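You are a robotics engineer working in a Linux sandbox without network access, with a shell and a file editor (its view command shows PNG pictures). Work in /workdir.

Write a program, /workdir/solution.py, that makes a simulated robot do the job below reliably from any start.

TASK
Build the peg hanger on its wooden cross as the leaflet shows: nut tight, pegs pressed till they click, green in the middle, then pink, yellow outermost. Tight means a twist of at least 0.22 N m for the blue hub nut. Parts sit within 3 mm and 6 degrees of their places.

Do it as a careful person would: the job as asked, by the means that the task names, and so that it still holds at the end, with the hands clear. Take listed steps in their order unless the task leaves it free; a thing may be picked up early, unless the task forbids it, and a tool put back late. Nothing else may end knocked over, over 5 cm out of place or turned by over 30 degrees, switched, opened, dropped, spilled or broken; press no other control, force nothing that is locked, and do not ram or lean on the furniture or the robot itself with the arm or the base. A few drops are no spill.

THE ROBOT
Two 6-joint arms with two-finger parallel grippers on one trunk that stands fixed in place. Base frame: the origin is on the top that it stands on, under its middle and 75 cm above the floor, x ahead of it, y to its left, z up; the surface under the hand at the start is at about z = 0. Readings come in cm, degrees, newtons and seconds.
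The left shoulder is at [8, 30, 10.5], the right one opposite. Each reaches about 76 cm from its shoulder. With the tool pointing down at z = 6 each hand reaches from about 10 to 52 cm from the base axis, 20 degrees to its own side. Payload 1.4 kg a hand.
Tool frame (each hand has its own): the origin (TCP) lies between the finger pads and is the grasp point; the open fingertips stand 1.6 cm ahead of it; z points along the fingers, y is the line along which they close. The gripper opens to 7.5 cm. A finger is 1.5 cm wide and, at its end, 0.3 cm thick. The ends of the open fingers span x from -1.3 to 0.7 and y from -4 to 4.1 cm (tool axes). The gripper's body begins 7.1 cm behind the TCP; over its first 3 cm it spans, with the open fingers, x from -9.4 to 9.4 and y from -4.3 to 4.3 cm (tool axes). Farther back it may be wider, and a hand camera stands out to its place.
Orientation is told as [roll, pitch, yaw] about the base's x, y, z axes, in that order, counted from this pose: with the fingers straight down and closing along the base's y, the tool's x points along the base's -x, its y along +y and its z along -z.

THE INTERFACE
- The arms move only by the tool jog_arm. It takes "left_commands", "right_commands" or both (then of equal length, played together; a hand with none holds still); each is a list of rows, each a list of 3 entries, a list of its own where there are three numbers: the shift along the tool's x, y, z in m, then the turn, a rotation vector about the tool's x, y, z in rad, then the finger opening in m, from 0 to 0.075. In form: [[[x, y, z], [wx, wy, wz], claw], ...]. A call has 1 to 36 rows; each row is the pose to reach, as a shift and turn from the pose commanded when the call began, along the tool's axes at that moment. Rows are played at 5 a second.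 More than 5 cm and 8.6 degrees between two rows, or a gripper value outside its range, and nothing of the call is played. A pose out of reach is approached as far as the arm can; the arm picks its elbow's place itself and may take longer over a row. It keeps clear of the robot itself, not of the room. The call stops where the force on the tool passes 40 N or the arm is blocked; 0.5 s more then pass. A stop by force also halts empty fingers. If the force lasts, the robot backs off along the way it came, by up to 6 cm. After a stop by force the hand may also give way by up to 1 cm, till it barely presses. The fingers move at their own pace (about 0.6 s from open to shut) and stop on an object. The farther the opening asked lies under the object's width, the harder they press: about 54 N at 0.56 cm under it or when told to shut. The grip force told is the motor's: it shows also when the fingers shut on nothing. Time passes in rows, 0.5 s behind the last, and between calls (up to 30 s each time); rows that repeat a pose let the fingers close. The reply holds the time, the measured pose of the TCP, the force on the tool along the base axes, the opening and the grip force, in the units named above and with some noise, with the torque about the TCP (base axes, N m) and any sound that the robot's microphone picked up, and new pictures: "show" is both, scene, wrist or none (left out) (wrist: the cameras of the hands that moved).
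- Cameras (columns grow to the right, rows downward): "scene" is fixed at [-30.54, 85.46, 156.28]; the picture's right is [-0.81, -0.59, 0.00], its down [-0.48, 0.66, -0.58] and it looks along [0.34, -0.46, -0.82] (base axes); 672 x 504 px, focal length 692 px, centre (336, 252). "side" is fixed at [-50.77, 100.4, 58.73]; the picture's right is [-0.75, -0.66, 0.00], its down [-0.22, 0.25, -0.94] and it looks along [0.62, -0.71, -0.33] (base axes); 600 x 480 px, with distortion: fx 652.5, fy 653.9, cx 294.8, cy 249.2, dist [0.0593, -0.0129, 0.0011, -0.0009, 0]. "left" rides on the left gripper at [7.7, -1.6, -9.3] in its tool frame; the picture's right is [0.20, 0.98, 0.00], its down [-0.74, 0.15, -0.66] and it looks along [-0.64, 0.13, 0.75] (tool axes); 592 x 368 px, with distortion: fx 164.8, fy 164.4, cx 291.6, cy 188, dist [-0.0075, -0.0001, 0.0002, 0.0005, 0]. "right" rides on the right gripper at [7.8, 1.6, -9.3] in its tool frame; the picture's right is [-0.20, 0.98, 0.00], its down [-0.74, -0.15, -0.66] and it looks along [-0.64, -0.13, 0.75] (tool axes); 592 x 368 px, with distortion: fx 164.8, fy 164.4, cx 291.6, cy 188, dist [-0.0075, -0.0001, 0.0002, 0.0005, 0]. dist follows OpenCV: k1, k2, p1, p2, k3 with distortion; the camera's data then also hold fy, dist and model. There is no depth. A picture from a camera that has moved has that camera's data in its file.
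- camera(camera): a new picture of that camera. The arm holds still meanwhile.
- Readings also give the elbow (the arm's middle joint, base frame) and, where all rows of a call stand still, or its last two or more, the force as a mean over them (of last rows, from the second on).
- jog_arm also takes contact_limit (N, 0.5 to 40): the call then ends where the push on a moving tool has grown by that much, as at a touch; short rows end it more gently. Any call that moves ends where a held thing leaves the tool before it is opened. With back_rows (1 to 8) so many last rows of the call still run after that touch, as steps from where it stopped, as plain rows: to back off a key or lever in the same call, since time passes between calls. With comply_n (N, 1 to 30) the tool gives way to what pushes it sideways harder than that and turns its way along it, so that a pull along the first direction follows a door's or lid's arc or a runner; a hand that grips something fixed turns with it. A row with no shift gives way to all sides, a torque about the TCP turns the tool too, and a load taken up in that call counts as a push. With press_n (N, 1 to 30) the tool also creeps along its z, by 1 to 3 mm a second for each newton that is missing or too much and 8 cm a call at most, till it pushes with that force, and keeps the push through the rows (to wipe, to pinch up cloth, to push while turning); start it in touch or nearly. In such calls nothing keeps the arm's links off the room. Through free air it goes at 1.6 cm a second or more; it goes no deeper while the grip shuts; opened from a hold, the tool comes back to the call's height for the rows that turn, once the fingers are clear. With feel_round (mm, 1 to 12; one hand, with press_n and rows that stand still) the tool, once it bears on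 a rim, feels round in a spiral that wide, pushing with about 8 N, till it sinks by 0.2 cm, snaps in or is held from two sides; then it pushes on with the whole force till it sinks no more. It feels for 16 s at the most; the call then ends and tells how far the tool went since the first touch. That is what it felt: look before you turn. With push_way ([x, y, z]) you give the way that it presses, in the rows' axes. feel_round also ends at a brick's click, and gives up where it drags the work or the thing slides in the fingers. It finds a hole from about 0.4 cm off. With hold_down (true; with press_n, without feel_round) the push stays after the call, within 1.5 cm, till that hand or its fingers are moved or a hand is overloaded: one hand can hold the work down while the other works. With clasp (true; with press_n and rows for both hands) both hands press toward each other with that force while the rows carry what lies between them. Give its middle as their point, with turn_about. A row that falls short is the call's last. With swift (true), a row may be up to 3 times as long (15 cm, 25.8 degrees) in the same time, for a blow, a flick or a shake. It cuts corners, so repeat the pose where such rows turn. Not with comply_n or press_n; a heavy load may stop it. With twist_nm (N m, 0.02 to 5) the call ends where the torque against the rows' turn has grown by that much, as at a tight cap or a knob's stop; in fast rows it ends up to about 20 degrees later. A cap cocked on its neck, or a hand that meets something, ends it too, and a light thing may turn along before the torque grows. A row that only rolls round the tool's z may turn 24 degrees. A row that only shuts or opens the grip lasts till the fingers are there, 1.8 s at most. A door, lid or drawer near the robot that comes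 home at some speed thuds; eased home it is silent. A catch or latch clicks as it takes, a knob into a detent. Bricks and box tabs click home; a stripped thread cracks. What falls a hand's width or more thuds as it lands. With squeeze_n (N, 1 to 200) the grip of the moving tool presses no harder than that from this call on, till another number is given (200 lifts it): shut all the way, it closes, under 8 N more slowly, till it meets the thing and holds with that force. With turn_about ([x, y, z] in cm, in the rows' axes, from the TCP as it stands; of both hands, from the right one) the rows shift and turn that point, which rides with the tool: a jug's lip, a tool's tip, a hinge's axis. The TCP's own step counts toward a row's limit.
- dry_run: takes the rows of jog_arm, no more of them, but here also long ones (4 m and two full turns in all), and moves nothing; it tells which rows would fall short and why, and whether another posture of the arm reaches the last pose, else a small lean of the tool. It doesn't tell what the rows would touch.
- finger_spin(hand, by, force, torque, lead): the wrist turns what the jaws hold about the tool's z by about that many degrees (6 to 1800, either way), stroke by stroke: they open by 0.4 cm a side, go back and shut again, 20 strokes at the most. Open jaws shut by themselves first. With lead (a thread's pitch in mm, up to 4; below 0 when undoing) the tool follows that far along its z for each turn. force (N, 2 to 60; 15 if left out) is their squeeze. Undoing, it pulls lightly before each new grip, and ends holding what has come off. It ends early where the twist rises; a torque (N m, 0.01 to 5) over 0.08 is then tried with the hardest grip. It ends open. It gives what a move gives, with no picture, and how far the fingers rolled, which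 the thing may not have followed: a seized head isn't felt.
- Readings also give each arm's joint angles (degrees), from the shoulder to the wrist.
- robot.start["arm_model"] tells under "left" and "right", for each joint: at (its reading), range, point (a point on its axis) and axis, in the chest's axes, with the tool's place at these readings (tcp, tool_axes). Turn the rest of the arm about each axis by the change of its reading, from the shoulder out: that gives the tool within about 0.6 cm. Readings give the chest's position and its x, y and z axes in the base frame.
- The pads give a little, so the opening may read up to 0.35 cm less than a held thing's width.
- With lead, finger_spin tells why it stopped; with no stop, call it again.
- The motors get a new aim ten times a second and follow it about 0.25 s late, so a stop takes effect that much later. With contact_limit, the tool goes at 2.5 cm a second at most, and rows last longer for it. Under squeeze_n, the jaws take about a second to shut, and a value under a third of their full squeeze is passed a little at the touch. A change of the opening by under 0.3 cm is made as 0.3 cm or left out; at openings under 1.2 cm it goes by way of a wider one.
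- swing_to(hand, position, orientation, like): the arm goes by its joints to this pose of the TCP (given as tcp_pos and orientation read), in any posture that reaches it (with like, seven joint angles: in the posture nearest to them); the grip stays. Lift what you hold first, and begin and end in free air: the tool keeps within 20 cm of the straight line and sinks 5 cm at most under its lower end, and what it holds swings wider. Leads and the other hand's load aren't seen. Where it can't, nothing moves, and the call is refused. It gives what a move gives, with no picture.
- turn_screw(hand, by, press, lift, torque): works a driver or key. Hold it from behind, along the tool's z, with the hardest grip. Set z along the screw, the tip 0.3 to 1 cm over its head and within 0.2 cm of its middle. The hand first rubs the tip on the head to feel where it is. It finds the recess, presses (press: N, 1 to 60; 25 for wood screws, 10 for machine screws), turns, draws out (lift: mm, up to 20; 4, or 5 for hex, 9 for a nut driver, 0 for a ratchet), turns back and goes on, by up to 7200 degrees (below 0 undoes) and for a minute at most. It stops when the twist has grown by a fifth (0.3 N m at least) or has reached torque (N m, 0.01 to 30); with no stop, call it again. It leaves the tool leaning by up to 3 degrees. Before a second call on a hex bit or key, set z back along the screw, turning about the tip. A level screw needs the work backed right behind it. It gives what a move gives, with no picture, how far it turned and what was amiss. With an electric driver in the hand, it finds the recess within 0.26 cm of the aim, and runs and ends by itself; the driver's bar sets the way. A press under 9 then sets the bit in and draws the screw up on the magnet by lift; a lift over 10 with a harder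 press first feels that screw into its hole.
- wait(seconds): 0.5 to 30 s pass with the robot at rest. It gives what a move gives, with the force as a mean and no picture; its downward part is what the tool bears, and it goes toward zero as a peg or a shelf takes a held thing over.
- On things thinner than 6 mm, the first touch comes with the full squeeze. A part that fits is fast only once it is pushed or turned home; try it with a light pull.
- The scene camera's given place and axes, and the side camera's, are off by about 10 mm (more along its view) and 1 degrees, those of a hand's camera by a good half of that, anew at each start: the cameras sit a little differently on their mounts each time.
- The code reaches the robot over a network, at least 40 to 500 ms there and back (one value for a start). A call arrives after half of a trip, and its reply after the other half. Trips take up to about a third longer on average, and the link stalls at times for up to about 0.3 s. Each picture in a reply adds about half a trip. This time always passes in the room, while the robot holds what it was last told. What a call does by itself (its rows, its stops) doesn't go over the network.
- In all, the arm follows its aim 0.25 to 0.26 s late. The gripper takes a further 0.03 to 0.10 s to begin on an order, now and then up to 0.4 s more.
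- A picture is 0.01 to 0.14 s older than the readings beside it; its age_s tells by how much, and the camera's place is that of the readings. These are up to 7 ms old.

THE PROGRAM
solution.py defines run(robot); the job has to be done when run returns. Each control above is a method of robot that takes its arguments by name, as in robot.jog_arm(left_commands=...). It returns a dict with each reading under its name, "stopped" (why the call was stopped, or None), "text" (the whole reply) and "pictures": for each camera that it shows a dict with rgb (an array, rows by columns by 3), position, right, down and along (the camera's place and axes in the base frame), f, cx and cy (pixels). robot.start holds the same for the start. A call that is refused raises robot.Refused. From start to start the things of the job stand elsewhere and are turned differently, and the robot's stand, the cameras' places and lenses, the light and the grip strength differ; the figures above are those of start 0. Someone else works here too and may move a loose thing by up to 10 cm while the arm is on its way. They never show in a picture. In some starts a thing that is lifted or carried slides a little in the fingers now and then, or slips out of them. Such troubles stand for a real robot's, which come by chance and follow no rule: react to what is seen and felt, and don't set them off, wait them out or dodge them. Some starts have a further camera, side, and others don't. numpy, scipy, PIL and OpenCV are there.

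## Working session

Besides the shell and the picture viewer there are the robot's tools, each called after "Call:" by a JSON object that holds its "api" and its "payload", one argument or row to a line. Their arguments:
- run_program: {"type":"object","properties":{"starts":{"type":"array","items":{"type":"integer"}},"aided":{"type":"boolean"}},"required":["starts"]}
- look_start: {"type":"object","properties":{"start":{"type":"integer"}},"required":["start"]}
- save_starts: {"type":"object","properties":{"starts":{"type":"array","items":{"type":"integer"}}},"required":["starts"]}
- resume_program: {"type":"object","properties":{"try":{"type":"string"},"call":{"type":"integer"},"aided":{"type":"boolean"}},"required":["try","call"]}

Start 0 reads:
time: 0.0
left_tcp_pos: [39.68, 29.68, 11.72]
left_orientation: [-0.2, 0.8, 0.0]
left_contact_force: [-0.3, 0.1, -0.9]
left_torque: [0.02, -0.01, 0.01]
left_width: 7.51
left_gripper_force: 0.0
left_joint angles: [0.4, 25.2, 0.0, 75.6, 80.0, 89.8, 0.4]
left_elbow: [19.19, 29.9, 34.4]
right_tcp_pos: [39.62, -29.67, 12.23]
right_orientation: [0.2, 1.5, 0.0]
right_contact_force: [0.0, -0.4, 0.4]
right_torque: [0.0, 0.02, 0.0]
right_width: 7.51
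right_gripper_force: 0.0
right_joint angles: [0.4, 25.9, 0.0, 73.6, 82.0, 89.8, 0.4]
right_elbow: [19.48, -29.9, 34.3]
chest position: [0.01, -0.01, 10.51]
chest axes: [[1.0, 0.0, 0.0], [0.0, 1.0, 0.0], [0.0, 0.0, 1.0]]
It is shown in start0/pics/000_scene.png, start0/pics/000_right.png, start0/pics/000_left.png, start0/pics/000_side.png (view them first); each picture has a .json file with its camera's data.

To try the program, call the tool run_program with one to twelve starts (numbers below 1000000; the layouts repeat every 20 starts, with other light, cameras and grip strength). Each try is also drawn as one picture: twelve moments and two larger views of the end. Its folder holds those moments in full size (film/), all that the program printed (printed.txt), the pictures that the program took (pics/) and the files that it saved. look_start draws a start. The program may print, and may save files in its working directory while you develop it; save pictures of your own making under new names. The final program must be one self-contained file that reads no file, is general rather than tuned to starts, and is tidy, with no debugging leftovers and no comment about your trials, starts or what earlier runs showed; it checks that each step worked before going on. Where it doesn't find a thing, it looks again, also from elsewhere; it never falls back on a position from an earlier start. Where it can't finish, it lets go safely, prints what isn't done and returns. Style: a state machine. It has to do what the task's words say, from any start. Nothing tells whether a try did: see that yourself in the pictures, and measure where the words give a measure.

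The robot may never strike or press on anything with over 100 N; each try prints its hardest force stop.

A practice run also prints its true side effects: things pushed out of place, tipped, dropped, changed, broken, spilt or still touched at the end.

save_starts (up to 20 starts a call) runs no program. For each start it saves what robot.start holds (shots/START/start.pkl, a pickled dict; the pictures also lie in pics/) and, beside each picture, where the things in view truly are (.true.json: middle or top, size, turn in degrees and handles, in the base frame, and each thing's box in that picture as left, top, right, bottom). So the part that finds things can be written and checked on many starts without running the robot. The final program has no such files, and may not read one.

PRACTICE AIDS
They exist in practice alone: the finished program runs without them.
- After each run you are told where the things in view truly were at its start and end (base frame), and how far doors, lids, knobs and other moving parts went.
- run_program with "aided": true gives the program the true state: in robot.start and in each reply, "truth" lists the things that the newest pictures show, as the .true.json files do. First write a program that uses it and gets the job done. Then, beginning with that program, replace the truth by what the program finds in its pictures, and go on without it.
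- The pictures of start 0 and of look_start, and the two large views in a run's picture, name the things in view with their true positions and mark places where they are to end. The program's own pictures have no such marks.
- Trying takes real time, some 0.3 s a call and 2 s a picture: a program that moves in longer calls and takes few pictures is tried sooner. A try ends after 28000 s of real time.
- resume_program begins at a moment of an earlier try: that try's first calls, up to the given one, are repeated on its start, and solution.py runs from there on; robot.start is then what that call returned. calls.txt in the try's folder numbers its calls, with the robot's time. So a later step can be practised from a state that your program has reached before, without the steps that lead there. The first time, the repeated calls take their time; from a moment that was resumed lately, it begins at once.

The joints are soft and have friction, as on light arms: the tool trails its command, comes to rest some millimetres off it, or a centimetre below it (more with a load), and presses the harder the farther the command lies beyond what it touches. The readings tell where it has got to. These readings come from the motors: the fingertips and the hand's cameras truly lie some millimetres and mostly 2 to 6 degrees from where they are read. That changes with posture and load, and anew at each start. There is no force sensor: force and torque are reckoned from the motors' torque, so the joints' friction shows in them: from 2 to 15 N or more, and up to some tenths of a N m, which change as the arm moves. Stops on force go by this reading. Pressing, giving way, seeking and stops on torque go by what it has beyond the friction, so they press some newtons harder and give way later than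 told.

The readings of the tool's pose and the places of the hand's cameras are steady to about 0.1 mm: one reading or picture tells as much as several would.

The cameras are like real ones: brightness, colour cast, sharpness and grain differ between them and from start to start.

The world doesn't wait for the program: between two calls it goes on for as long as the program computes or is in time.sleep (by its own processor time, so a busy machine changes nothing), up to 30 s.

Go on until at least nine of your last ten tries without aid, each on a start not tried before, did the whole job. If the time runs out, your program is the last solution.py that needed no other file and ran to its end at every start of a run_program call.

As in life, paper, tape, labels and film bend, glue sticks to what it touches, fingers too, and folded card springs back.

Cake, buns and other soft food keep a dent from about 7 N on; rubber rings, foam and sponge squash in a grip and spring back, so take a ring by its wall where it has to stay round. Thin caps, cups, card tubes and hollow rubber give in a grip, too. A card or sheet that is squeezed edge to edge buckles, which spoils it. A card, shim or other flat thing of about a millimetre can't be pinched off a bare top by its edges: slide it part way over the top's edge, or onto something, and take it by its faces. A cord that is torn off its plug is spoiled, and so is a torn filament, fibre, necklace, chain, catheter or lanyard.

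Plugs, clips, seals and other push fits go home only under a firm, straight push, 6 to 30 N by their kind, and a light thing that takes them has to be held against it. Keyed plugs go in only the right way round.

```bash
cd /workdir; ls -laR . | head -50; cat start0/pics/*.json; nproc; free -g; python3 -c "import cv2, scipy, numpy; print(cv2.__version__, scipy.__version__, numpy.__version__)"; pip list 2>/dev/null
```

```text
.:
total 16
drwxr-xr-x  4 agent agent 4096 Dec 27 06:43 .
drwxr-xr-x 22 root  root  4096 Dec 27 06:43 ..
drwxr-xr-x  2 agent agent 4096 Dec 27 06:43 pics
drwxr-xr-x  3 agent agent 4096 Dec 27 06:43 start0

./pics:
total 8
drwxr-xr-x 2 agent agent 4096 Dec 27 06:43 .
drwxr-xr-x 4 agent agent 4096 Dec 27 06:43 ..

./start0:
total 12
drwxr-xr-x 3 agent agent 4096 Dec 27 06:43 .
drwxr-xr-x 4 agent agent 4096 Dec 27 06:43 ..
drwxr-xr-x 2 agent agent 4096 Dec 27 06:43 pics

./start0/pics:
total 1536
drwxr-xr-x 2 agent agent   4096 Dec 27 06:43 .
drwxr-xr-x 3 agent agent   4096 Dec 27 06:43 ..
-rw-r--r-- 1 agent agent    271 Jan  1  1970 000_left.json
-rw-r--r-- 1 agent agent 259469 Jan  1  1970 000_left.png
-rw-r--r-- 1 agent agent    277 Jan  1  1970 000_right.json
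-rw-r--r-- 1 agent agent 337041 Jan  1  1970 000_right.png
-rw-r--r-- 1 agent agent    198 Jan  1  1970 000_scene.json
-rw-r--r-- 1 agent agent 553935 Jan  1  1970 000_scene.png
-rw-r--r-- 1 agent agent    275 Jan  1  1970 000_side.json
-rw-r--r-- 1 agent agent 386162 Jan  1  1970 000_side.png
{"position": [32.13, 28.02, 21.17], "right": [-0.204, 0.979, -0.0006], "down": [0.748, 0.1562, 0.645], "along": [0.6315, 0.1311, -0.7642], "f": 164.8, "cx": 291.6, "cy": 188.0, "fy": 164.4, "dist": [-0.0075, -0.0001, 0.0002, 0.0005, 0], "model": "radial", "age_s": 0.034}{"position": [32.14, -28.12, 21.78], "right": [0.2019, 0.9794, -0.0022], "down": [0.7559, -0.1545, 0.6362], "along": [0.6227, -0.1301, -0.7715], "f": 164.8, "cx": 291.6, "cy": 188.0, "fy": 164.4, "dist": [-0.0075, -0.0001, 0.0002, 0.0005, 0], "model": "radial", "age_s": 0.038}{"position": [-30.54, 85.46, 156.28], "right": [-0.8071, -0.5904, 0.0], "down": [-0.4829, 0.6601, -0.5754], "along": [0.3397, -0.4644, -0.8179], "f": 692.4, "cx": 336.0, "cy": 252.0, "age_s": 0.028}{"position": [-50.77, 100.4, 58.73], "right": [-0.7501, -0.6613, 0.0], "down": [-0.2185, 0.2479, -0.9438], "along": [0.6241, -0.708, -0.3304], "f": 652.5, "cx": 294.8, "cy": 249.2, "fy": 653.9, "dist": [0.0593, -0.0129, 0.0011, -0.0009, 0], "model": "radial", "age_s": 0.054}2
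               total        used        free      shared  buff/cache   available
Mem:               3           0           3           0           0           3
Swap:              0           0           0
4.12.0 1.16.1 2.3.5
```

View /workdir/start0/pics/000_scene.png

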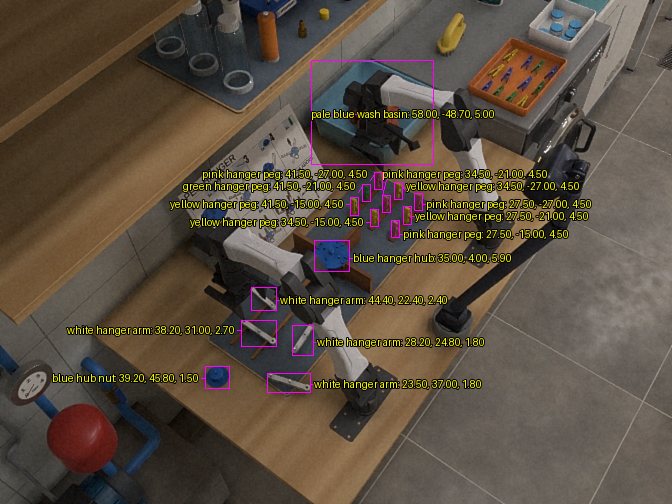

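View /workdir/start0/pics/000_right.png

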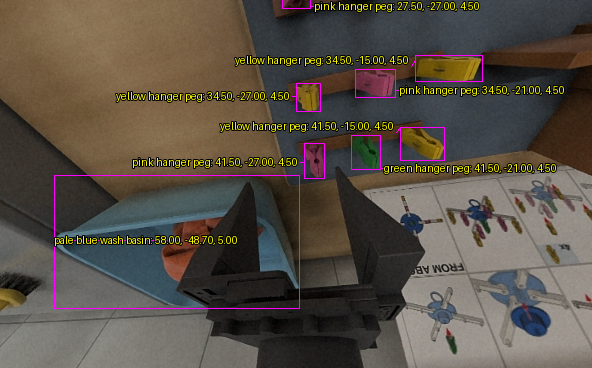

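View /workdir/start0/pics/000_left.png

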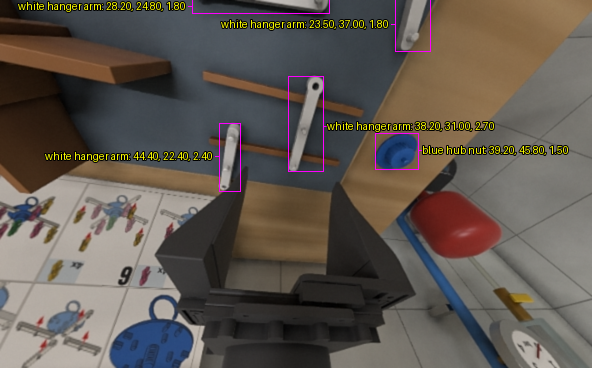

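View /workdir/start0/pics/000_side.png

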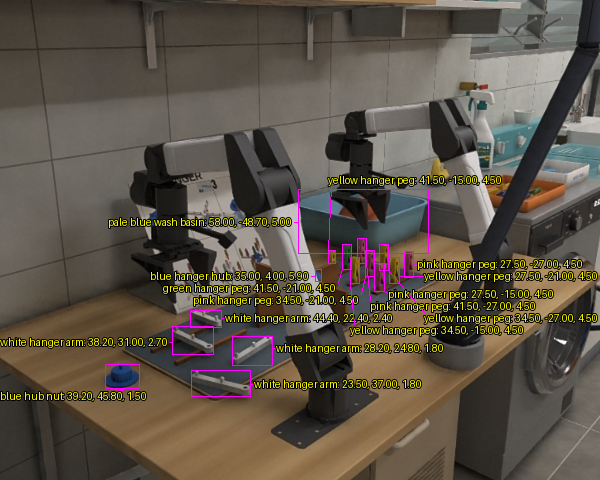

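Call:
{"api": "save_starts", "payload": {
  "starts": [0,1,2,3,4,5,6,7,8,9,10,11,12,13,14,15,16,17,18,19]
}}

```text
shots/0: start.pkl, pics/000_scene.true.json, pics/000_right.true.json, pics/000_left.true.json, pics/000_side.true.json
shots/1: start.pkl, pics/000_scene.true.json, pics/000_right.true.json, pics/000_left.true.json, pics/000_side.true.json
shots/2: start.pkl, pics/000_scene.true.json, pics/000_right.true.json, pics/000_left.true.json, pics/000_side.true.json
shots/3: start.pkl, pics/000_scene.true.json, pics/000_right.true.json, pics/000_left.true.json, pics/000_side.true.json
shots/4: start.pkl, pics/000_scene.true.json, pics/000_right.true.json, pics/000_left.true.json, pics/000_side.true.json
shots/5: start.pkl, pics/000_scene.true.json, pics/000_right.true.json, pics/000_left.true.json, pics/000_side.true.json
shots/6: start.pkl, pics/000_scene.true.json, pics/000_right.true.json, pics/000_left.true.json, pics/000_side.true.json
shots/7: start.pkl, pics/000_scene.true.json, pics/000_right.true.json, pics/000_left.true.json, pics/000_side.true.json
shots/8: start.pkl, pics/000_scene.true.json, pics/000_right.true.json, pics/000_left.true.json, pics/000_side.true.json
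shots/9: start.pkl, pics/000_scene.true.json, pics/000_right.true.json, pics/000_left.true.json, pics/000_side.true.json
shots/10: start.pkl, pics/000_scene.true.json, pics/000_right.true.json, pics/000_left.true.json, pics/000_side.true.json
shots/11: start.pkl, pics/000_scene.true.json, pics/000_right.true.json, pics/000_left.true.json, pics/000_side.true.json
shots/12: start.pkl, pics/000_scene.true.json, pics/000_right.true.json, pics/000_left.true.json, pics/000_side.true.json
shots/13: start.pkl, pics/000_scene.true.json, pics/000_right.true.json, pics/000_left.true.json, pics/000_side.true.json
shots/14: start.pkl, pics/000_scene.true.json, pics/000_right.true.json, pics/000_left.true.json, pics/000_side.true.json
shots/15: start.pkl, pics/000_scene.true.json, pics/000_right.true.json, pics/000_left.true.json, pics/000_side.true.json
shots/16: start.pkl, pics/000_scene.true.json, pics/000_right.true.json, pics/000_left.true.json, pics/000_side.true.json
shots/17: start.pkl, pics/000_scene.true.json, pics/000_right.true.json, pics/000_left.true.json, pics/000_side.true.json
shots/18: start.pkl, pics/000_scene.true.json, pics/000_right.true.json, pics/000_left.true.json, pics/000_side.true.json
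shots/19: start.pkl, pics/000_scene.true.json, pics/000_right.true.json, pics/000_left.true.json, pics/000_side.true.json
```

```bash
cd /workdir; ls -R shots/0 shots/1; cat shots/0/pics/000_scene.true.json; echo; python3 -c "
import pickle
d=pickle.load(open('shots/0/start.pkl','rb'))
for k,v in d.items():
    if k=='pictures':
        for c,p in v.items(): print(c,{a:(b if a!='rgb' else b.shape) for a,b in p.items()})
    else: print(k,':',v)
"
```

```text
shots/0:
pics
start.pkl

shots/0/pics:
000_left.json
000_left.png
000_left.true.json
000_right.json
000_right.png
000_right.true.json
000_scene.json
000_scene.png
000_scene.true.json
000_side.json
000_side.png
000_side.true.json

shots/1:
pics
start.pkl

shots/1/pics:
000_left.json
000_left.png
000_left.true.json
000_right.json
000_right.png
000_right.true.json
000_scene.json
000_scene.png
000_scene.true.json
000_side.json
000_side.png
000_side.true.json
{"time_s": 0.0, "things": [{"name": "white hanger arm", "centre": [23.5, 37.0, 1.8], "size": [11.1, 1.6, 2.0], "yaw": 17.0, "tilt": 0, "foot_top_z": [0.8, 2.8], "box": [267, 373, 310, 392]}, {"name": "white hanger arm", "centre": [44.4, 22.4, 2.4], "size": [11.1, 1.6, 2.0], "yaw": 170.0, "tilt": 8, "foot_top_z": [0.6, 4.2], "box": [251, 287, 276, 310]}, {"name": "white hanger arm", "centre": [38.2, 31.0, 2.7], "size": [11.1, 1.6, 2.0], "yaw": 0.0, "tilt": 0, "foot_top_z": [1.7, 3.7], "box": [241, 320, 276, 346]}, {"name": "white hanger arm", "centre": [28.2, 24.8, 1.8], "size": [11.1, 1.6, 2.0], "yaw": 97.0, "tilt": 0, "foot_top_z": [0.8, 2.8], "box": [292, 325, 313, 355]}, {"name": "blue hub nut", "centre": [39.2, 45.8, 1.5], "size": [5.8, 5.8, 3.0], "yaw": -36.0, "tilt": 0, "foot_top_z": [0.0, 3.0], "box": [205, 366, 229, 388]}, {"name": "green hanger peg", "centre":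 [41.5, -21.0, 4.5], "size": [2.1, 1.3, 6.2], "yaw": -90.0, "tilt": 0, "foot_top_z": [1.4, 7.6], "box": [362, 184, 370, 201]}, {"name": "pink hanger peg", "centre": [27.5, -15.0, 4.5], "size": [2.1, 1.3, 6.2], "yaw": -90.0, "tilt": 0, "foot_top_z": [1.4, 7.6], "box": [391, 220, 399, 237]}, {"name": "pink hanger peg", "centre": [27.5, -27.0, 4.5], "size": [2.1, 1.3, 6.2], "yaw": -90.0, "tilt": 0, "foot_top_z": [1.4, 7.6], "box": [414, 193, 422, 210]}, {"name": "pink hanger peg", "centre": [34.5, -21.0, 4.5], "size": [2.1, 1.3, 6.2], "yaw": -90.0, "tilt": 0, "foot_top_z": [1.4, 7.6], "box": [382, 195, 390, 212]}, {"name": "pink hanger peg", "centre": [41.5, -27.0, 4.5], "size": [2.1, 1.3, 6.2], "yaw": -90.0, "tilt": 0, "foot_top_z": [1.4, 7.6], "box": [374, 172, 382, 189]}, {"name": "yellow hanger peg", "centre": [27.5, -21.0, 4.5], "size": [2.1, 1.3, 6.2], "yaw": -90.0, "tilt": 0, "foot_top_z": [1.4, 7.6], "box": [403, 206, 411, 224]}, {"name": "yellow hanger peg", "centre": [34.5, -15.0, 4.5], "size": [2.1, 1.3, 6.2], "yaw": -90.0, "tilt": 0, "foot_top_z": [1.4, 7.6], "box": [370, 209, 378, 226]}, {"name": "yellow hanger peg", "centre": [34.5, -27.0, 4.5], "size": [2.1, 1.3, 6.2], "yaw": -90.0, "tilt": 0, "foot_top_z": [1.4, 7.6], "box": [394, 182, 402, 199]}, {"name": "yellow hanger peg", "centre": [41.5, -15.0, 4.5], "size": [2.1, 1.3, 6.2], "yaw": -90.0, "tilt": 0, "foot_top_z": [1.4, 7.6], "box": [350, 197, 358, 215]}, {"name": "blue hanger hub", "centre": [35.0, 4.0, 5.9], "size": [9.2, 9.2, 9.4], "yaw": -90.0, "tilt": 0, "foot_top_z": [1.2, 10.6], "box": [314, 240, 349, 271]}, {"name": "pale blue wash basin", "centre": [58.0, -48.7, 5.0], "size": [30.0, 29.0, 10.0], "yaw": -90.0, "tilt": 0, "foot_top_z": [0.0, 10.0], "box": [311, 60, 433, 164]}]}
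stopped : None
text : time: 0.0
left_tcp_pos: [39.68, 29.68, 11.72]
left_orientation: [-0.2, 0.8, 0.0]
left_contact_force: [-0.3, 0.1, -0.9]
left_torque: [0.02, -0.01, 0.01]
left_width: 7.51
left_gripper_force: 0.0
left_joint angles: [0.4, 25.2, 0.0, 75.6, 80.0, 89.8, 0.4]
left_elbow: [19.19, 29.9, 34.4]
right_tcp_pos: [39.62, -29.67, 12.23]
right_orientation: [0.2, 1.5, 0.0]
right_contact_force: [0.0, -0.4, 0.4]
right_torque: [0.0, 0.02, 0.0]
right_width: 7.51
right_gripper_force: 0.0
right_joint angles: [0.4, 25.9, 0.0, 73.6, 82.0, 89.8, 0.4]
right_elbow: [19.48, -29.9, 34.3]
chest position: [0.01, -0.01, 10.51]
chest axes: [[1.0, 0.0, 0.0], [0.0, 1.0, 0.0], [0.0, 0.0, 1.0]]
time : 0.0
left_tcp_pos : [39.68, 29.68, 11.72]
left_orientation : [-0.2, 0.8, 0.0]
left_contact_force : [-0.3, 0.1, -0.9]
left_torque : [0.02, -0.01, 0.01]
left_width : 7.51
left_gripper_force : 0.0
left_joint angles : [0.4, 25.2, 0.0, 75.6, 80.0, 89.8, 0.4]
left_elbow : [19.19, 29.9, 34.4]
right_tcp_pos : [39.62, -29.67, 12.23]
right_orientation : [0.2, 1.5, 0.0]
right_contact_force : [0.0, -0.4, 0.4]
right_torque : [0.0, 0.02, 0.0]
right_width : 7.51
right_gripper_force : 0.0
right_joint angles : [0.4, 25.9, 0.0, 73.6, 82.0, 89.8, 0.4]
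right_elbow : [19.48, -29.9, 34.3]
chest position : [0.01, -0.01, 10.51]
chest axes : [[1.0, 0.0, 0.0], [0.0, 1.0, 0.0], [0.0, 0.0, 1.0]]
scene {'position': array([-30.54,  85.46, 156.28]), 'right': array([-0.8071, -0.5904,  0.    ]), 'down': array([-0.4829,  0.6601, -0.5754]), 'along': array([ 0.3397, -0.4644, -0.8179]), 'f': 692.4, 'cx': 336.0, 'cy': 252.0, 'age_s': 0.028, 'rgb': (504, 672, 3)}
right {'position': array([ 32.14, -28.12,  21.78]), 'right': array([ 0.2019,  0.9794, -0.0022]), 'down': array([ 0.7559, -0.1545,  0.6362]), 'along': array([ 0.6227, -0.1301, -0.7715]), 'f': 164.8, 'cx': 291.6, 'cy': 188.0, 'fy': 164.4, 'dist': array([-0.0075, -0.0001,  0.0002,  0.0005,  0.    ]), 'model': 'radial', 'age_s': 0.038, 'rgb': (368, 592, 3)}
left {'position': array([32.13, 28.02, 21.17]), 'right': array([-2.04e-01,  9.79e-01, -6.00e-04]), 'down': array([0.748 , 0.1562, 0.645 ]), 'along': array([ 0.6315,  0.1311, -0.7642]), 'f': 164.8, 'cx': 291.6, 'cy': 188.0, 'fy': 164.4, 'dist': array([-0.0075, -0.0001,  0.0002,  0.0005,  0.    ]), 'model': 'radial', 'age_s': 0.034, 'rgb': (368, 592, 3)}
side {'position': array([-50.77, 100.4 ,  58.73]), 'right': array([-0.7501, -0.6613,  0.    ]), 'down': array([-0.2185,  0.2479, -0.9438]), 'along': array([ 0.6241, -0.708 , -0.3304]), 'f': 652.5, 'cx': 294.8, 'cy': 249.2, 'fy': 653.9, 'dist': array([ 0.0593, -0.0129,  0.0011, -0.0009,  0.    ]), 'model': 'radial', 'age_s': 0.054, 'rgb': (480, 600, 3)}
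arm_model : {'left': {'at': [0.4, 25.19, 0.0, 75.65, 79.98, 89.8, 0.41], 'range': [[-148.0, 173.0], [-88.0, 118.0], [0.0, 0.0], [2.0, 175.0], [-88.0, 88.0], [2.0, 178.0], [-118.0, 118.0]], 'point': [[6.0, 30.0, -4.09], [8.0, 29.98, 0.0], [8.0, 29.98, 0.0], [19.23, 29.9, 23.89], [44.43, 29.73, 25.18], [48.27, 29.7, 17.73], [44.27, 29.72, 14.25]], 'axis': [[0.0, 0.0, -1.0], [0.007, 1.0, 0.0], [0.0, 0.0, 0.0], [0.007, 1.0, 0.0], [0.007, 1.0, 0.0], [0.9999, -0.007, -0.0143], [0.0143, 0.0033, 0.9999]], 'slides': [False, False, False, False, False, False, False], 'tcp': [39.68, 29.67, 1.22], 'tool_axes': [[-0.9999, -0.0001, 0.0143], [-0.0002, 1.0, -0.0033], [-0.0143, -0.0033, -0.9999]]}, 'right': {'at': [0.42, 25.86, 0.0, 73.64, 81.99, 89.79, 0.41], 'range': [[-148.0, 173.0], [-88.0, 118.0], [0.0, 0.0], [2.0, 175.0], [-88.0, 88.0], [2.0, 178.0], [-118.0, 118.0]], 'point': [[6.0, -30.0, -4.09], [8.0, -29.98, 0.0], [8.0, -29.98, 0.0], [19.52, -29.9, 23.76], [44.67, -29.71, 25.63], [48.43, -29.69, 18.13], [44.38, -29.7, 14.71]], 'axis': [[0.0, 0.0, 1.0], [-0.0074, 1.0, 0.0], [0.0, 0.0, 0.0], [-0.0074, 1.0, 0.0], [-0.0074, 1.0, 0.0], [-0.9996, -0.0074, 0.026], [-0.026, 0.0035, -0.9997]], 'slides': [False, False, False, False, False, False, False], 'tcp': [39.65, -29.66, 1.73], 'tool_axes': [[-0.9997, -0.0002, 0.026], [-0.0001, 1.0, 0.0035], [-0.026, 0.0035, -0.9997]]}}
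```

```bash
cd /workdir; python3 -c "
import json,pickle
for s in range(20):
    d=pickle.load(open(f'shots/{s}/start.pkl','rb'))
    print('== start',s, list(d['pictures']), d['left_tcp_pos'], d['right_tcp_pos'], d['chest position'], d['pictures']['scene']['position'], d['pictures']['scene']['f'], d['pictures']['left']['f'],d['pictures']['right']['f'], d['pictures']['left']['rgb'].shape)
    seen={}
    for c in ['scene','left','right','side']:
        try: t=json.load(open(f'shots/{s}/pics/000_{c}.true.json'))
        except: continue
        for x in t['things']:
            seen[(x['name'],tuple(x['centre']))]=x
    for k,x in sorted(seen.items()):
        print('   ',x['name'],x['centre'],x['size'],x['yaw'],x['tilt'], {a:b for a,b in x.items() if a not in ('name','centre','size','yaw','tilt','foot_top_z','box')} or '')
"
```

```text
== start 0 ['scene', 'right', 'left', 'side'] [39.68, 29.68, 11.72] [39.62, -29.67, 12.23] [0.01, -0.01, 10.51] [-30.54  85.46 156.28] 692.4 164.8 164.8 (368, 592, 3)
    blue hanger hub [35.0, 4.0, 5.9] [9.2, 9.2, 9.4] -90.0 0 
    blue hub nut [39.2, 45.8, 1.5] [5.8, 5.8, 3.0] -36.0 0 
    green hanger peg [41.5, -21.0, 4.5] [2.1, 1.3, 6.2] -90.0 0 
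    pale blue wash basin [58.0, -48.7, 5.0] [30.0, 29.0, 10.0] -90.0 0 
    pink hanger peg [27.5, -27.0, 4.5] [2.1, 1.3, 6.2] -90.0 0 
    pink hanger peg [27.5, -15.0, 4.5] [2.1, 1.3, 6.2] -90.0 0 
    pink hanger peg [34.5, -21.0, 4.5] [2.1, 1.3, 6.2] -90.0 0 
    pink hanger peg [41.5, -27.0, 4.5] [2.1, 1.3, 6.2] -90.0 0 
    white hanger arm [23.5, 37.0, 1.8] [11.1, 1.6, 2.0] 17.0 0 
    white hanger arm [28.2, 24.8, 1.8] [11.1, 1.6, 2.0] 97.0 0 
    white hanger arm [38.2, 31.0, 2.7] [11.1, 1.6, 2.0] 0.0 0 
    white hanger arm [44.4, 22.4, 2.4] [11.1, 1.6, 2.0] 170.0 8 
    yellow hanger peg [27.5, -21.0, 4.5] [2.1, 1.3, 6.2] -90.0 0 
    yellow hanger peg [34.5, -27.0, 4.5] [2.1, 1.3, 6.2] -90.0 0 
    yellow hanger peg [34.5, -15.0, 4.5] [2.1, 1.3, 6.2] -90.0 0 
    yellow hanger peg [41.5, -15.0, 4.5] [2.1, 1.3, 6.2] -90.0 0 
== start 1 ['scene', 'right', 'left', 'side'] [39.88, 29.65, 11.56] [39.69, -29.66, 12.14] [-0.0, 0.01, 10.5] [-8.78 64.81 84.68] 501.2 164.8 164.8 (368, 592, 3)
    blue hub nut [18.7, 27.1, 2.3] [5.8, 5.8, 3.0] -59.0 0 
    green hanger peg [36.5, -16.0, 4.5] [2.1, 1.3, 6.2] -90.0 0 
    pale blue wash basin [53.0, -43.7, 5.0] [30.0, 29.0, 10.0] -90.0 0 
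    pink hanger peg [22.5, -22.0, 4.5] [2.1, 1.3, 6.2] -90.0 0 
    pink hanger peg [22.5, -10.0, 4.5] [2.1, 1.3, 6.2] -90.0 0 
    pink hanger peg [29.5, -16.0, 4.5] [2.1, 1.3, 6.2] -90.0 0 
    pink hanger peg [36.5, -22.0, 4.5] [2.1, 1.3, 6.2] -90.0 0 Traceback (most recent call last):
  File "<string>", line 13, in <module>
    print('   ',x['name'],x['centre'],x['size'],x['yaw'],x['tilt'], {a:b for a,b in x.items() if a not in ('name','centre','size','yaw','tilt','foot_top_z','box')} or '')
                                      ~^^^^^^^^
KeyError: 'size'
```

```bash
cd /workdir; python3 -c "
import json,pickle
for s in range(20):
    d=pickle.load(open(f'shots/{s}/start.pkl','rb'))
    print('== start',s, list(d['pictures']), d['left_tcp_pos'], d['right_tcp_pos'], d['pictures']['scene']['position'], d['pictures']['scene']['f'], d['pictures']['left']['f'],d['pictures']['right']['f'], d['pictures']['left']['rgb'].shape)
    seen={}
    for c in ['scene','left','right','side']:
        try: t=json.load(open(f'shots/{s}/pics/000_{c}.true.json'))
        except: continue
        for x in t['things']:
            seen[(x['name'],tuple(x.get('centre',x.get('top',[0]))))]=x
    pegs=[]
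    for k,x in sorted(seen.items()):
        if 'peg' in x['name'] and 'size' in x:
            pegs.append((x['name'][0],*x['centre'][:2],x['yaw'])); continue
        print('   ',x['name'],x.get('centre'),x.get('yaw'),x.get('tilt'), {a:b for a,b in x.items() if a not in ('name','centre','size','yaw','tilt','foot_top_z','box')} or '')
    print('    ',' '.join('%s(%g,%g,%g)'%p for p in pegs))
"
```

```text
== start 0 ['scene', 'right', 'left', 'side'] [39.68, 29.68, 11.72] [39.62, -29.67, 12.23] [-30.54  85.46 156.28] 692.4 164.8 164.8 (368, 592, 3)
    blue hanger hub [35.0, 4.0, 5.9] -90.0 0 
    blue hub nut [39.2, 45.8, 1.5] -36.0 0 
    pale blue wash basin [58.0, -48.7, 5.0] -90.0 0 
    white hanger arm [23.5, 37.0, 1.8] 17.0 0 
    white hanger arm [28.2, 24.8, 1.8] 97.0 0 
    white hanger arm [38.2, 31.0, 2.7] 0.0 0 
    white hanger arm [44.4, 22.4, 2.4] 170.0 8 
     g(41.5,-21,-90) p(27.5,-27,-90) p(27.5,-15,-90) p(34.5,-21,-90) p(41.5,-27,-90) y(27.5,-21,-90) y(34.5,-27,-90) y(34.5,-15,-90) y(41.5,-15,-90)
== start 1 ['scene', 'right', 'left', 'side'] [39.88, 29.65, 11.56] [39.69, -29.66, 12.14] [-8.78 64.81 84.68] 501.2 164.8 164.8 (368, 592, 3)
    blue hub nut [18.7, 27.1, 2.3] -59.0 0 
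    pale blue wash basin [53.0, -43.7, 5.0] -90.0 0 
    small orange t-shirt [52.9, -44.6, 3.6] None None {'corners': [[41.9, -42.6, 1.0], [60.2, -54.3, 0.8], [63.3, -44.8, 1.5], [47.9, -33.2, 1.6]], 'top_z': 11.2, 'own_corners': [[61.5, -43.2, 0.6], [53.7, -45.0, 0.5], [48.1, -34.7, 0.5], [58.6, -52.0, 0.5]], 'lies_open': 0.21, 'neck': [43.9, -41.8, 0.6]}
    white hanger arm [22.1, 46.1, 1.6] 143.0 9 
    white hanger arm [33.2, 27.0, 2.7] 0.0 0 
    white hanger arm [37.6, 44.7, 1.8] 6.0 0 
    white hanger arm [40.2, 36.1, 2.2] 145.0 8 
     g(36.5,-16,-90) p(22.5,-22,-90) p(22.5,-10,-90) p(29.5,-16,-90) p(36.5,-22,-90) y(22.5,-16,-90) y(29.5,-22,-90) y(29.5,-10,-90) y(36.5,-10,-90)
== start 2 ['scene', 'right', 'left', 'side'] [39.63, 29.66, 11.7] [39.67, -29.61, 12.22] [ 4.63 61.86 91.03] 478.0 164.8 164.8 (368, 592, 3)
    blue hub nut [31.7, 46.5, 1.5] 82.0 0 
    pale blue wash basin [53.0, -48.7, 5.0] -90.0 0 
    small orange t-shirt [52.9, -49.6, 3.6] None None {'corners': [[41.9, -47.6, 1.0], [60.2, -59.3, 0.8], [63.3, -49.8, 1.5], [47.9, -38.2, 1.6]], 'top_z': 11.2, 'own_corners': [[61.5, -48.2, 0.6], [53.7, -50.0, 0.5], [48.1, -39.7, 0.5], [58.6, -57.0, 0.5]], 'lies_open': 0.21, 'neck': [43.9, -46.8, 0.6]}
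    white hanger arm [21.0, 26.1, 1.8] -124.0 0 
    white hanger arm [29.0, 36.8, 2.6] -10.0 9 
    white hanger arm [33.2, 22.0, 2.7] 0.0 0 
    white hanger arm [42.6, 31.1, 1.8] 130.0 0 
     g(36.5,-21,-90) p(22.5,-27,-90) p(22.5,-15,-90) p(29.5,-21,-90) p(36.5,-27,-90) y(22.5,-21,-90) y(29.5,-27,-90) y(29.5,-15,-90) y(36.5,-15,-90)
== start 3 ['scene', 'right', 'left', 'side'] [39.67, 29.65, 11.71] [39.66, -29.66, 12.18] [-10.29  50.25  95.87] 581.0 164.8 164.8 (368, 592, 3)
    blue hanger hub [35.0, 9.0, 5.9] -90.0 0 
    blue hub nut [43.6, 49.3, 1.5] -32.0 0 
    white hanger arm [26.1, 33.1, 1.8] -177.0 0 
    white hanger arm [26.2, 27.5, 1.8] -167.0 0 
    white hanger arm [27.4, 41.3, 1.8] -79.0 0 
    white hanger arm [44.2, 31.1, 2.4] 0.0 8 
     g(41.5,-16,-90) p(35,9,-90) p(27.5,-22,-90) p(27.5,-10,-90) p(34.5,-16,-90) p(41.5,-22,-90) y(27.5,-16,-90) y(34.5,-22,-90) y(34.5,-10,-90) y(41.5,-10,-90)
== start 4 ['scene', 'right', 'left', 'side'] [39.68, 29.68, 10.88] [39.82, -29.64, 12.29] [ -21.64 -131.11   98.81] 692.4 164.8 164.8 (368, 592, 3)
    blue hub nut [20.1, 17.3, 2.3] 55.0 0 
    pale blue wash basin [53.0, -53.7, 5.0] -90.0 0 
    small orange t-shirt [52.9, -54.6, 3.6] None None {'corners': [[41.9, -52.6, 1.0], [60.2, -64.3, 0.8], [63.3, -54.8, 1.5], [47.9, -43.2, 1.6]], 'top_z': 11.2, 'own_corners': [[61.5, -53.2, 0.6], [53.7, -55.0, 0.5], [48.1, -44.7, 0.5], [58.6, -62.0, 0.5]], 'lies_open': 0.21, 'neck': [43.9, -51.8, 0.6]}
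    white hanger arm [14.5, 31.1, 0.7] 92.0 90 
    white hanger arm [33.0, 34.5, 1.8] 12.0 0 
    white hanger arm [33.2, 17.0, 2.7] 0.0 0 
    white hanger arm [33.2, 26.0, 2.7] 0.0 0 
     g(36.5,-26,-90) p(22.5,-32,-90) p(22.5,-20,-90) p(29.5,-26,-90) p(36.5,-32,-90) y(22.5,-26,-90) y(29.5,-32,-90) y(29.5,-20,-90) y(36.5,-20,-90)
== start 5 ['scene', 'right', 'left', 'side'] [39.71, 29.69, 11.43] [39.82, -29.66, 12.13] [-21.45  54.27  78.64] 625.1 164.8 164.8 (368, 592, 3)
    blue hanger hub [35.0, 9.0, 5.9] -90.0 0 
    blue hub nut [26.4, 39.2, 2.3] -141.0 0 
    white hanger arm [31.0, 32.0, 2.3] -11.0 6 
    white hanger arm [38.2, 27.0, 2.7] 0.0 0 
    white hanger arm [38.2, 36.0, 2.7] 0.0 0 
    white hanger arm [47.5, 40.8, 1.9] -170.0 8 
     g(41.5,-16,-90) p(35,9,-90) p(27.5,-22,-90) p(27.5,-10,-90) p(34.5,-16,-90) p(41.5,-22,-90) y(27.5,-16,-90) y(34.5,-22,-90) y(34.5,-10,-90) y(41.5,-10,-90)
== start 6 ['scene', 'right', 'left', 'side'] [39.71, 29.65, 11.71] [39.7, -29.63, 12.2] [-10.63 -76.76 109.49] 692.4 164.8 164.8 (368, 592, 3)
    blue hanger hub [30.0, -6.0, 5.9] -90.0 0 
    blue hub nut [17.9, 19.5, 2.3] 111.0 0 
    white hanger arm [24.7, 15.6, 1.8] -85.0 0 
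    white hanger arm [32.2, 23.9, 2.3] -62.0 11 
    white hanger arm [33.2, 12.0, 2.7] 0.0 0 
    white hanger arm [33.2, 16.5, 2.7] 0.0 0 
     g(36.5,-31,-90) p(30,-6,-90) p(22.5,-37,-90) p(22.5,-25,-90) p(29.5,-31,-90) p(36.5,-37,-90) y(22.5,-31,-90) y(29.5,-37,-90) y(29.5,-25,-90) y(36.5,-25,-90)
== start 7 ['scene', 'right', 'left', 'side'] [39.61, 29.67, 11.73] [39.69, -29.69, 12.2] [-4.8  60.58 81.62] 578.8 164.8 164.8 (368, 592, 3)
    blue hanger hub [35.0, -1.0, 5.9] -90.0 0 
    blue hub nut [20.8, 19.6, 2.1] -157.0 13 
    white hanger arm [25.0, 32.4, 1.8] -82.0 0 
    white hanger arm [34.4, 25.9, 2.6] -139.0 12 
    white hanger arm [35.2, 36.2, 1.0] 0.0 0 
    white hanger arm [39.3, 40.4, 1.0] 3.0 0 
     g(41.5,-26,-90) p(35,-1,-90) p(27.5,-32,-90) p(27.5,-20,-90) p(34.5,-26,-90) p(41.5,-32,-90) y(27.5,-26,-90) y(34.5,-32,-90) y(34.5,-20,-90) y(41.5,-20,-90)
== start 8 ['scene', 'right', 'left', 'side'] [39.64, 29.7, 11.44] [39.79, -29.62, 12.12] [-55.61 108.13 119.93] 692.4 164.8 164.8 (368, 592, 3)
    blue hanger hub [35.0, 4.0, 5.9] -90.0 0 
    blue hub nut [37.9, 40.9, 2.1] -129.0 13 
    pale blue wash basin [58.0, -48.7, 5.0] -90.0 0 
    white hanger arm [25.4, 23.3, 1.8] -81.0 0 
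    white hanger arm [29.8, 39.4, 1.8] 71.0 0 
    white hanger arm [38.2, 26.5, 2.7] 0.0 0 
    white hanger arm [46.8, 37.4, 1.8] 81.0 0 
     g(41.5,-21,-90) p(27.5,-27,-90) p(27.5,-15,-90) p(34.5,-21,-90) p(41.5,-27,-90) y(27.5,-21,-90) y(34.5,-27,-90) y(34.5,-15,-90) y(41.5,-15,-90)
== start 9 ['scene', 'right', 'left', 'side'] [39.74, 29.66, 10.47] [39.69, -29.66, 12.19] [-85.21 109.51 102.95] 692.4 164.8 164.8 (368, 592, 3)
    blue hanger hub [30.0, 14.0, 5.9] -90.0 0 
    blue hub nut [17.1, 32.2, 2.3] 171.0 0 
    small orange t-shirt [52.9, -39.6, 3.6] None None {'corners': [[41.9, -37.6, 1.0], [60.2, -49.3, 0.8], [63.3, -39.8, 1.5], [47.9, -28.2, 1.6]], 'top_z': 11.2, 'own_corners': [[61.5, -38.2, 0.6], [53.7, -40.0, 0.5], [48.1, -29.7, 0.5], [58.6, -47.0, 0.5]], 'lies_open': 0.21, 'neck': [43.9, -36.8, 0.6]}
    white hanger arm [17.1, 43.6, 1.8] -4.0 0 
    white hanger arm [27.2, 47.0, 2.4] 1.0 7 
    white hanger arm [30.6, 51.4, 1.0] -4.0 0 
    white hanger arm [33.2, 36.5, 2.7] 0.0 0 
     g(36.5,-11,-90) p(22.5,-17,-90) p(22.5,-5,-90) p(29.5,-11,-90) p(36.5,-17,-90) y(22.5,-11,-90) y(29.5,-17,-90) y(29.5,-5,-90) y(36.5,-5,-90)
== start 10 ['scene', 'right', 'left', 'side'] [39.64, 29.69, 11.7] [39.54, -29.66, 12.24] [-41.54  77.33  98.36] 692.4 164.8 164.8 (368, 592, 3)
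    blue hanger hub [35.0, 4.0, 5.9] -90.0 0 
    blue hub nut [31.5, 43.5, 1.5] 79.0 0 
    pale blue wash basin [58.0, -48.7, 5.0] -90.0 0 
    white hanger arm [23.2, 29.4, 1.8] -12.0 0 
    white hanger arm [29.0, 34.0, 1.8] 0.0 0 
    white hanger arm [40.9, 42.3, 1.5] -60.0 6 
    white hanger arm [44.4, 24.3, 2.4] 141.0 8 
     g(41.5,-21,-90) p(27.5,-27,-90) p(27.5,-15,-90) p(34.5,-21,-90) p(41.5,-27,-90) y(27.5,-21,-90) y(34.5,-27,-90) y(34.5,-15,-90) y(41.5,-15,-90)
== start 11 ['scene', 'right', 'left', 'side'] [39.57, 29.7, 11.69] [39.65, -29.67, 12.2] [-8.91 69.58 69.75] 567.8 164.8 164.8 (368, 592, 3)
    blue hanger hub [35.0, 4.0, 5.9] -90.0 0 
    blue hub nut [22.2, 27.5, 2.3] 29.0 0 
    pale blue wash basin [58.0, -48.7, 5.0] -90.0 0 
    white hanger arm [31.3, 26.8, 2.2] -123.0 8 
    white hanger arm [35.3, 42.0, 1.4] -26.0 9 
    white hanger arm [44.0, 28.7, 2.4] -167.0 8 
    white hanger arm [44.5, 34.7, 2.3] -161.0 8 
     g(41.5,-21,-90) p(27.5,-27,-90) p(27.5,-15,-90) p(34.5,-21,-90) p(41.5,-27,-90) y(27.5,-21,-90) y(34.5,-27,-90) y(34.5,-15,-90) y(41.5,-15,-90)
== start 12 ['scene', 'right', 'left', 'side'] [39.52, 29.69, 11.75] [39.47, -29.74, 12.29] [40.36 74.28 87.98] 499.5 164.8 164.8 (368, 592, 3)
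    blue hanger hub [35.0, 14.0, 5.9] -90.0 0 
    blue hub nut [26.3, 38.5, 2.3] -90.0 0 
    small orange t-shirt [57.9, -39.6, 3.6] None None {'corners': [[46.9, -37.6, 1.0], [65.2, -49.3, 0.8], [68.3, -39.8, 1.5], [52.9, -28.2, 1.6]], 'top_z': 11.2, 'own_corners': [[66.5, -38.2, 0.6], [58.7, -40.0, 0.5], [53.1, -29.7, 0.5], [63.6, -47.0, 0.5]], 'lies_open': 0.21, 'neck': [48.9, -36.8, 0.6]}
    white hanger arm [31.6, 53.0, 1.0] 153.0 0 
    white hanger arm [38.2, 32.0, 2.7] 0.0 0 
    white hanger arm [38.2, 36.5, 2.7] 0.0 0 
    white hanger arm [43.2, 49.0, 1.8] -49.0 0 
     g(41.5,-11,-90) p(35,14,-90) p(27.5,-17,-90) p(34.5,-11,-90) p(41.5,-17,-90) y(27.5,-11,-90) y(34.5,-17,-90) y(34.5,-5,-90) y(41.5,-5,-90)
== start 13 ['scene', 'right', 'left', 'side'] [20.84, 51.7, 11.58] [39.64, -29.66, 12.21] [-17.02  89.84 116.51] 692.4 164.8 164.8 (368, 592, 3)
    blue hub nut [19.9, 41.0, 2.0] -170.0 10 
    pale blue wash basin [58.0, -38.7, 5.0] -90.0 0 
    small orange t-shirt [57.9, -39.6, 3.6] None None {'corners': [[46.9, -37.6, 1.0], [65.2, -49.3, 0.8], [68.3, -39.8, 1.5], [52.9, -28.2, 1.6]], 'top_z': 11.2, 'own_corners': [[66.5, -38.2, 0.6], [58.7, -40.0, 0.5], [53.1, -29.7, 0.5], [63.6, -47.0, 0.5]], 'lies_open': 0.21, 'neck': [48.9, -36.8, 0.6]}
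    white hanger arm [28.8, 48.9, 1.8] 83.0 0 
    white hanger arm [31.2, 34.4, 1.8] -121.0 0 
    white hanger arm [35.2, 52.9, 1.8] -101.0 17 
    white hanger arm [42.3, 54.2, 1.4] -54.0 5 
     g(41.5,-11,-90) p(27.5,-17,-90) p(27.5,-5,-90) p(34.5,-11,-90) p(41.5,-17,-90) y(27.5,-11,-90) y(34.5,-17,-90) y(34.5,-5,-90) y(41.5,-5,-90)
== start 14 ['scene', 'right', 'left', 'side'] [39.82, 29.64, 11.49] [39.66, -29.67, 12.7] [-43.66  81.42  94.53] 692.4 164.8 164.8 (368, 592, 3)
    blue hub nut [18.8, 33.2, 2.3] 61.0 0 
    pale blue wash basin [53.0, -48.7, 5.0] -90.0 0 
    small orange t-shirt [52.9, -49.6, 3.6] None None {'corners': [[41.9, -47.6, 1.0], [60.2, -59.3, 0.8], [63.3, -49.8, 1.5], [47.9, -38.2, 1.6]], 'top_z': 11.2, 'own_corners': [[61.5, -48.2, 0.6], [53.7, -50.0, 0.5], [48.1, -39.7, 0.5], [58.6, -57.0, 0.5]], 'lies_open': 0.21, 'neck': [43.9, -46.8, 0.6]}
    white hanger arm [26.0, 41.7, 1.0] 3.0 0 
    white hanger arm [26.4, 22.4, 2.3] -170.0 6 
    white hanger arm [38.6, 24.6, 2.4] -66.0 14 
    white hanger arm [40.0, 42.1, 1.5] -39.0 8 
     g(36.5,-21,-90) p(22.5,-27,-90) p(22.5,-15,-90) p(29.5,-21,-90) p(36.5,-27,-90) y(22.5,-21,-90) y(29.5,-27,-90) y(29.5,-15,-90) y(36.5,-15,-90)
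== start 15 ['scene', 'right', 'left', 'side'] [39.7, 29.66, 11.74] [39.57, -29.64, 12.29] [-25.42 -62.21  66.37] 593.7 164.8 164.8 (368, 592, 3)
    blue hanger hub [30.0, -6.0, 5.9] -90.0 0 
    blue hub nut [28.8, 32.1, 1.9] 165.0 9 
    white hanger arm [15.4, 14.2, 1.6] -122.0 10 
    white hanger arm [20.0, 28.5, 1.8] 112.0 0 
    white hanger arm [33.2, 12.0, 2.7] 0.0 0 
    white hanger arm [35.4, 27.6, 1.4] -88.0 90 
     g(36.5,-31,-90) p(56.5,-9.5,-91) p(22.5,-37,-90) p(22.5,-25,-90) p(29.5,-31,-90) p(36.5,-37,-90) y(22.5,-31,-90) y(29.5,-37,-90) y(29.5,-25,-90) y(36.5,-25,-90)
== start 16 ['scene', 'right', 'left', 'side'] [39.67, 29.65, 11.58] [39.79, -29.69, 12.16] [ -19.24 -113.47  121.3 ] 692.4 164.8 164.8 (368, 592, 3)
    blue hanger hub [35.0, 4.0, 5.9] -90.0 0 
    blue hub nut [20.3, 23.1, 2.0] -14.0 12 
    pale blue wash basin [58.0, -48.7, 5.0] -90.0 0 
    white hanger arm [31.1, 38.6, 1.8] -176.0 0 
    white hanger arm [38.2, 22.0, 2.7] 0.0 0 
    white hanger arm [43.4, 31.7, 2.5] 59.0 13 
    white hanger arm [44.9, 42.8, 1.0] 11.0 0 
     g(41.5,-21,-90) p(27.5,-27,-90) p(27.5,-15,-90) p(34.5,-21,-90) p(41.5,-27,-90) y(27.5,-21,-90) y(34.5,-27,-90) y(34.5,-15,-90) y(41.5,-15,-90)
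== start 17 ['scene', 'right', 'left', 'side'] [39.48, 29.69, 11.91] [39.66, -29.67, 12.18] [ 15.58  86.94 118.94] 664.3 164.8 164.8 (368, 592, 3)
    blue hanger hub [35.0, 4.0, 5.9] -90.0 0 
    blue hub nut [34.0, 40.9, 2.1] 103.0 13 
    pale blue wash basin [58.0, -48.7, 5.0] -90.0 0 
    white hanger arm [38.2, 26.5, 2.7] 0.0 0 
    white hanger arm [41.6, 43.7, 1.5] 88.0 5 
    white hanger arm [44.0, 22.4, 2.4] -175.0 8 
    white hanger arm [47.9, 34.3, 1.8] -70.0 0 
     g(41.5,-21,-90) p(27.5,-27,-90) p(27.5,-15,-90) p(34.5,-21,-90) p(41.5,-27,-90) y(27.5,-21,-90) y(34.5,-27,-90) y(34.5,-15,-90) y(41.5,-15,-90)
== start 18 ['scene', 'right', 'left', 'side'] [39.65, 29.66, 11.66] [39.66, -29.68, 12.18] [-7.63 45.79 93.22] 599.7 164.8 164.8 (368, 592, 3)
    blue hub nut [23.8, 18.4, 2.3] 167.0 0 
    pale blue wash basin [53.0, -53.7, 5.0] -90.0 0 
    small orange t-shirt [52.9, -54.6, 3.6] None None {'corners': [[41.9, -52.6, 1.0], [60.2, -64.3, 0.8], [63.3, -54.8, 1.5], [47.9, -43.2, 1.6]], 'top_z': 11.2, 'own_corners': [[61.5, -53.2, 0.6], [53.7, -55.0, 0.5], [48.1, -44.7, 0.5], [58.6, -62.0, 0.5]], 'lies_open': 0.21, 'neck': [43.9, -51.8, 0.6]}
    white hanger arm [19.2, 33.6, 1.8] 100.0 0 
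    white hanger arm [29.7, 39.0, 1.4] -120.0 5 
    white hanger arm [35.1, 17.6, 2.4] 130.0 10 
    white hanger arm [39.0, 36.4, 1.6] 142.0 9 
     g(36.5,-26,-90) p(22.5,-32,-90) p(22.5,-20,-90) p(29.5,-26,-90) p(36.5,-32,-90) y(22.5,-26,-90) y(29.5,-32,-90) y(29.5,-20,-90) y(36.5,-20,-90)
== start 19 ['scene', 'right', 'left', 'side'] [39.73, 29.63, 11.67] [39.82, -29.64, 12.17] [-18.94  87.44 102.57] 692.4 164.8 164.8 (368, 592, 3)
    blue hanger hub [35.0, 4.0, 5.9] -90.0 0 
    blue hub nut [20.7, 33.9, 2.1] -118.0 13 
    pale blue wash basin [58.0, -48.7, 5.0] -90.0 0 
    white hanger arm [27.3, 22.7, 1.8] 122.0 0 
    white hanger arm [36.4, 41.6, 1.5] 149.0 9 
    white hanger arm [37.0, 26.5, 2.2] 75.0 16 
    white hanger arm [48.0, 33.2, 1.8] 79.0 0 
     g(41.5,-21,-90) p(27.5,-27,-90) p(27.5,-15,-90) p(34.5,-21,-90) p(41.5,-27,-90) y(27.5,-21,-90) y(34.5,-27,-90) y(34.5,-15,-90) y(41.5,-15,-90)
```

```bash
cd /workdir; mkdir -p v; cat > up.py <<'E'
import sys,cv2,numpy as np
def up(src,dst,box=None,k=2,rot=False):
    im=cv2.imread(src) if isinstance(src,str) else src
    if box: im=im[box[1]:box[3],box[0]:box[2]]
    im=cv2.resize(im,None,fx=k,fy=k,interpolation=cv2.INTER_CUBIC)
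    if rot: im=im[::-1,::-1]
    if dst: cv2.imwrite(dst,im)
    return im
if __name__=='__main__':
    a=sys.argv
    up(a[1],a[2],[int(x) for x in a[4:8]] if len(a)>7 else None,float(a[3]),rot=len(a)in(5,9))
E
python3 up.py shots/3/pics/000_scene.png v/a.png 2; python3 up.py shots/11/pics/000_scene.png v/b.png 2;  python3 up.py shots/15/pics/000_scene.png v/c.png 2
```

```text
(no output)
```

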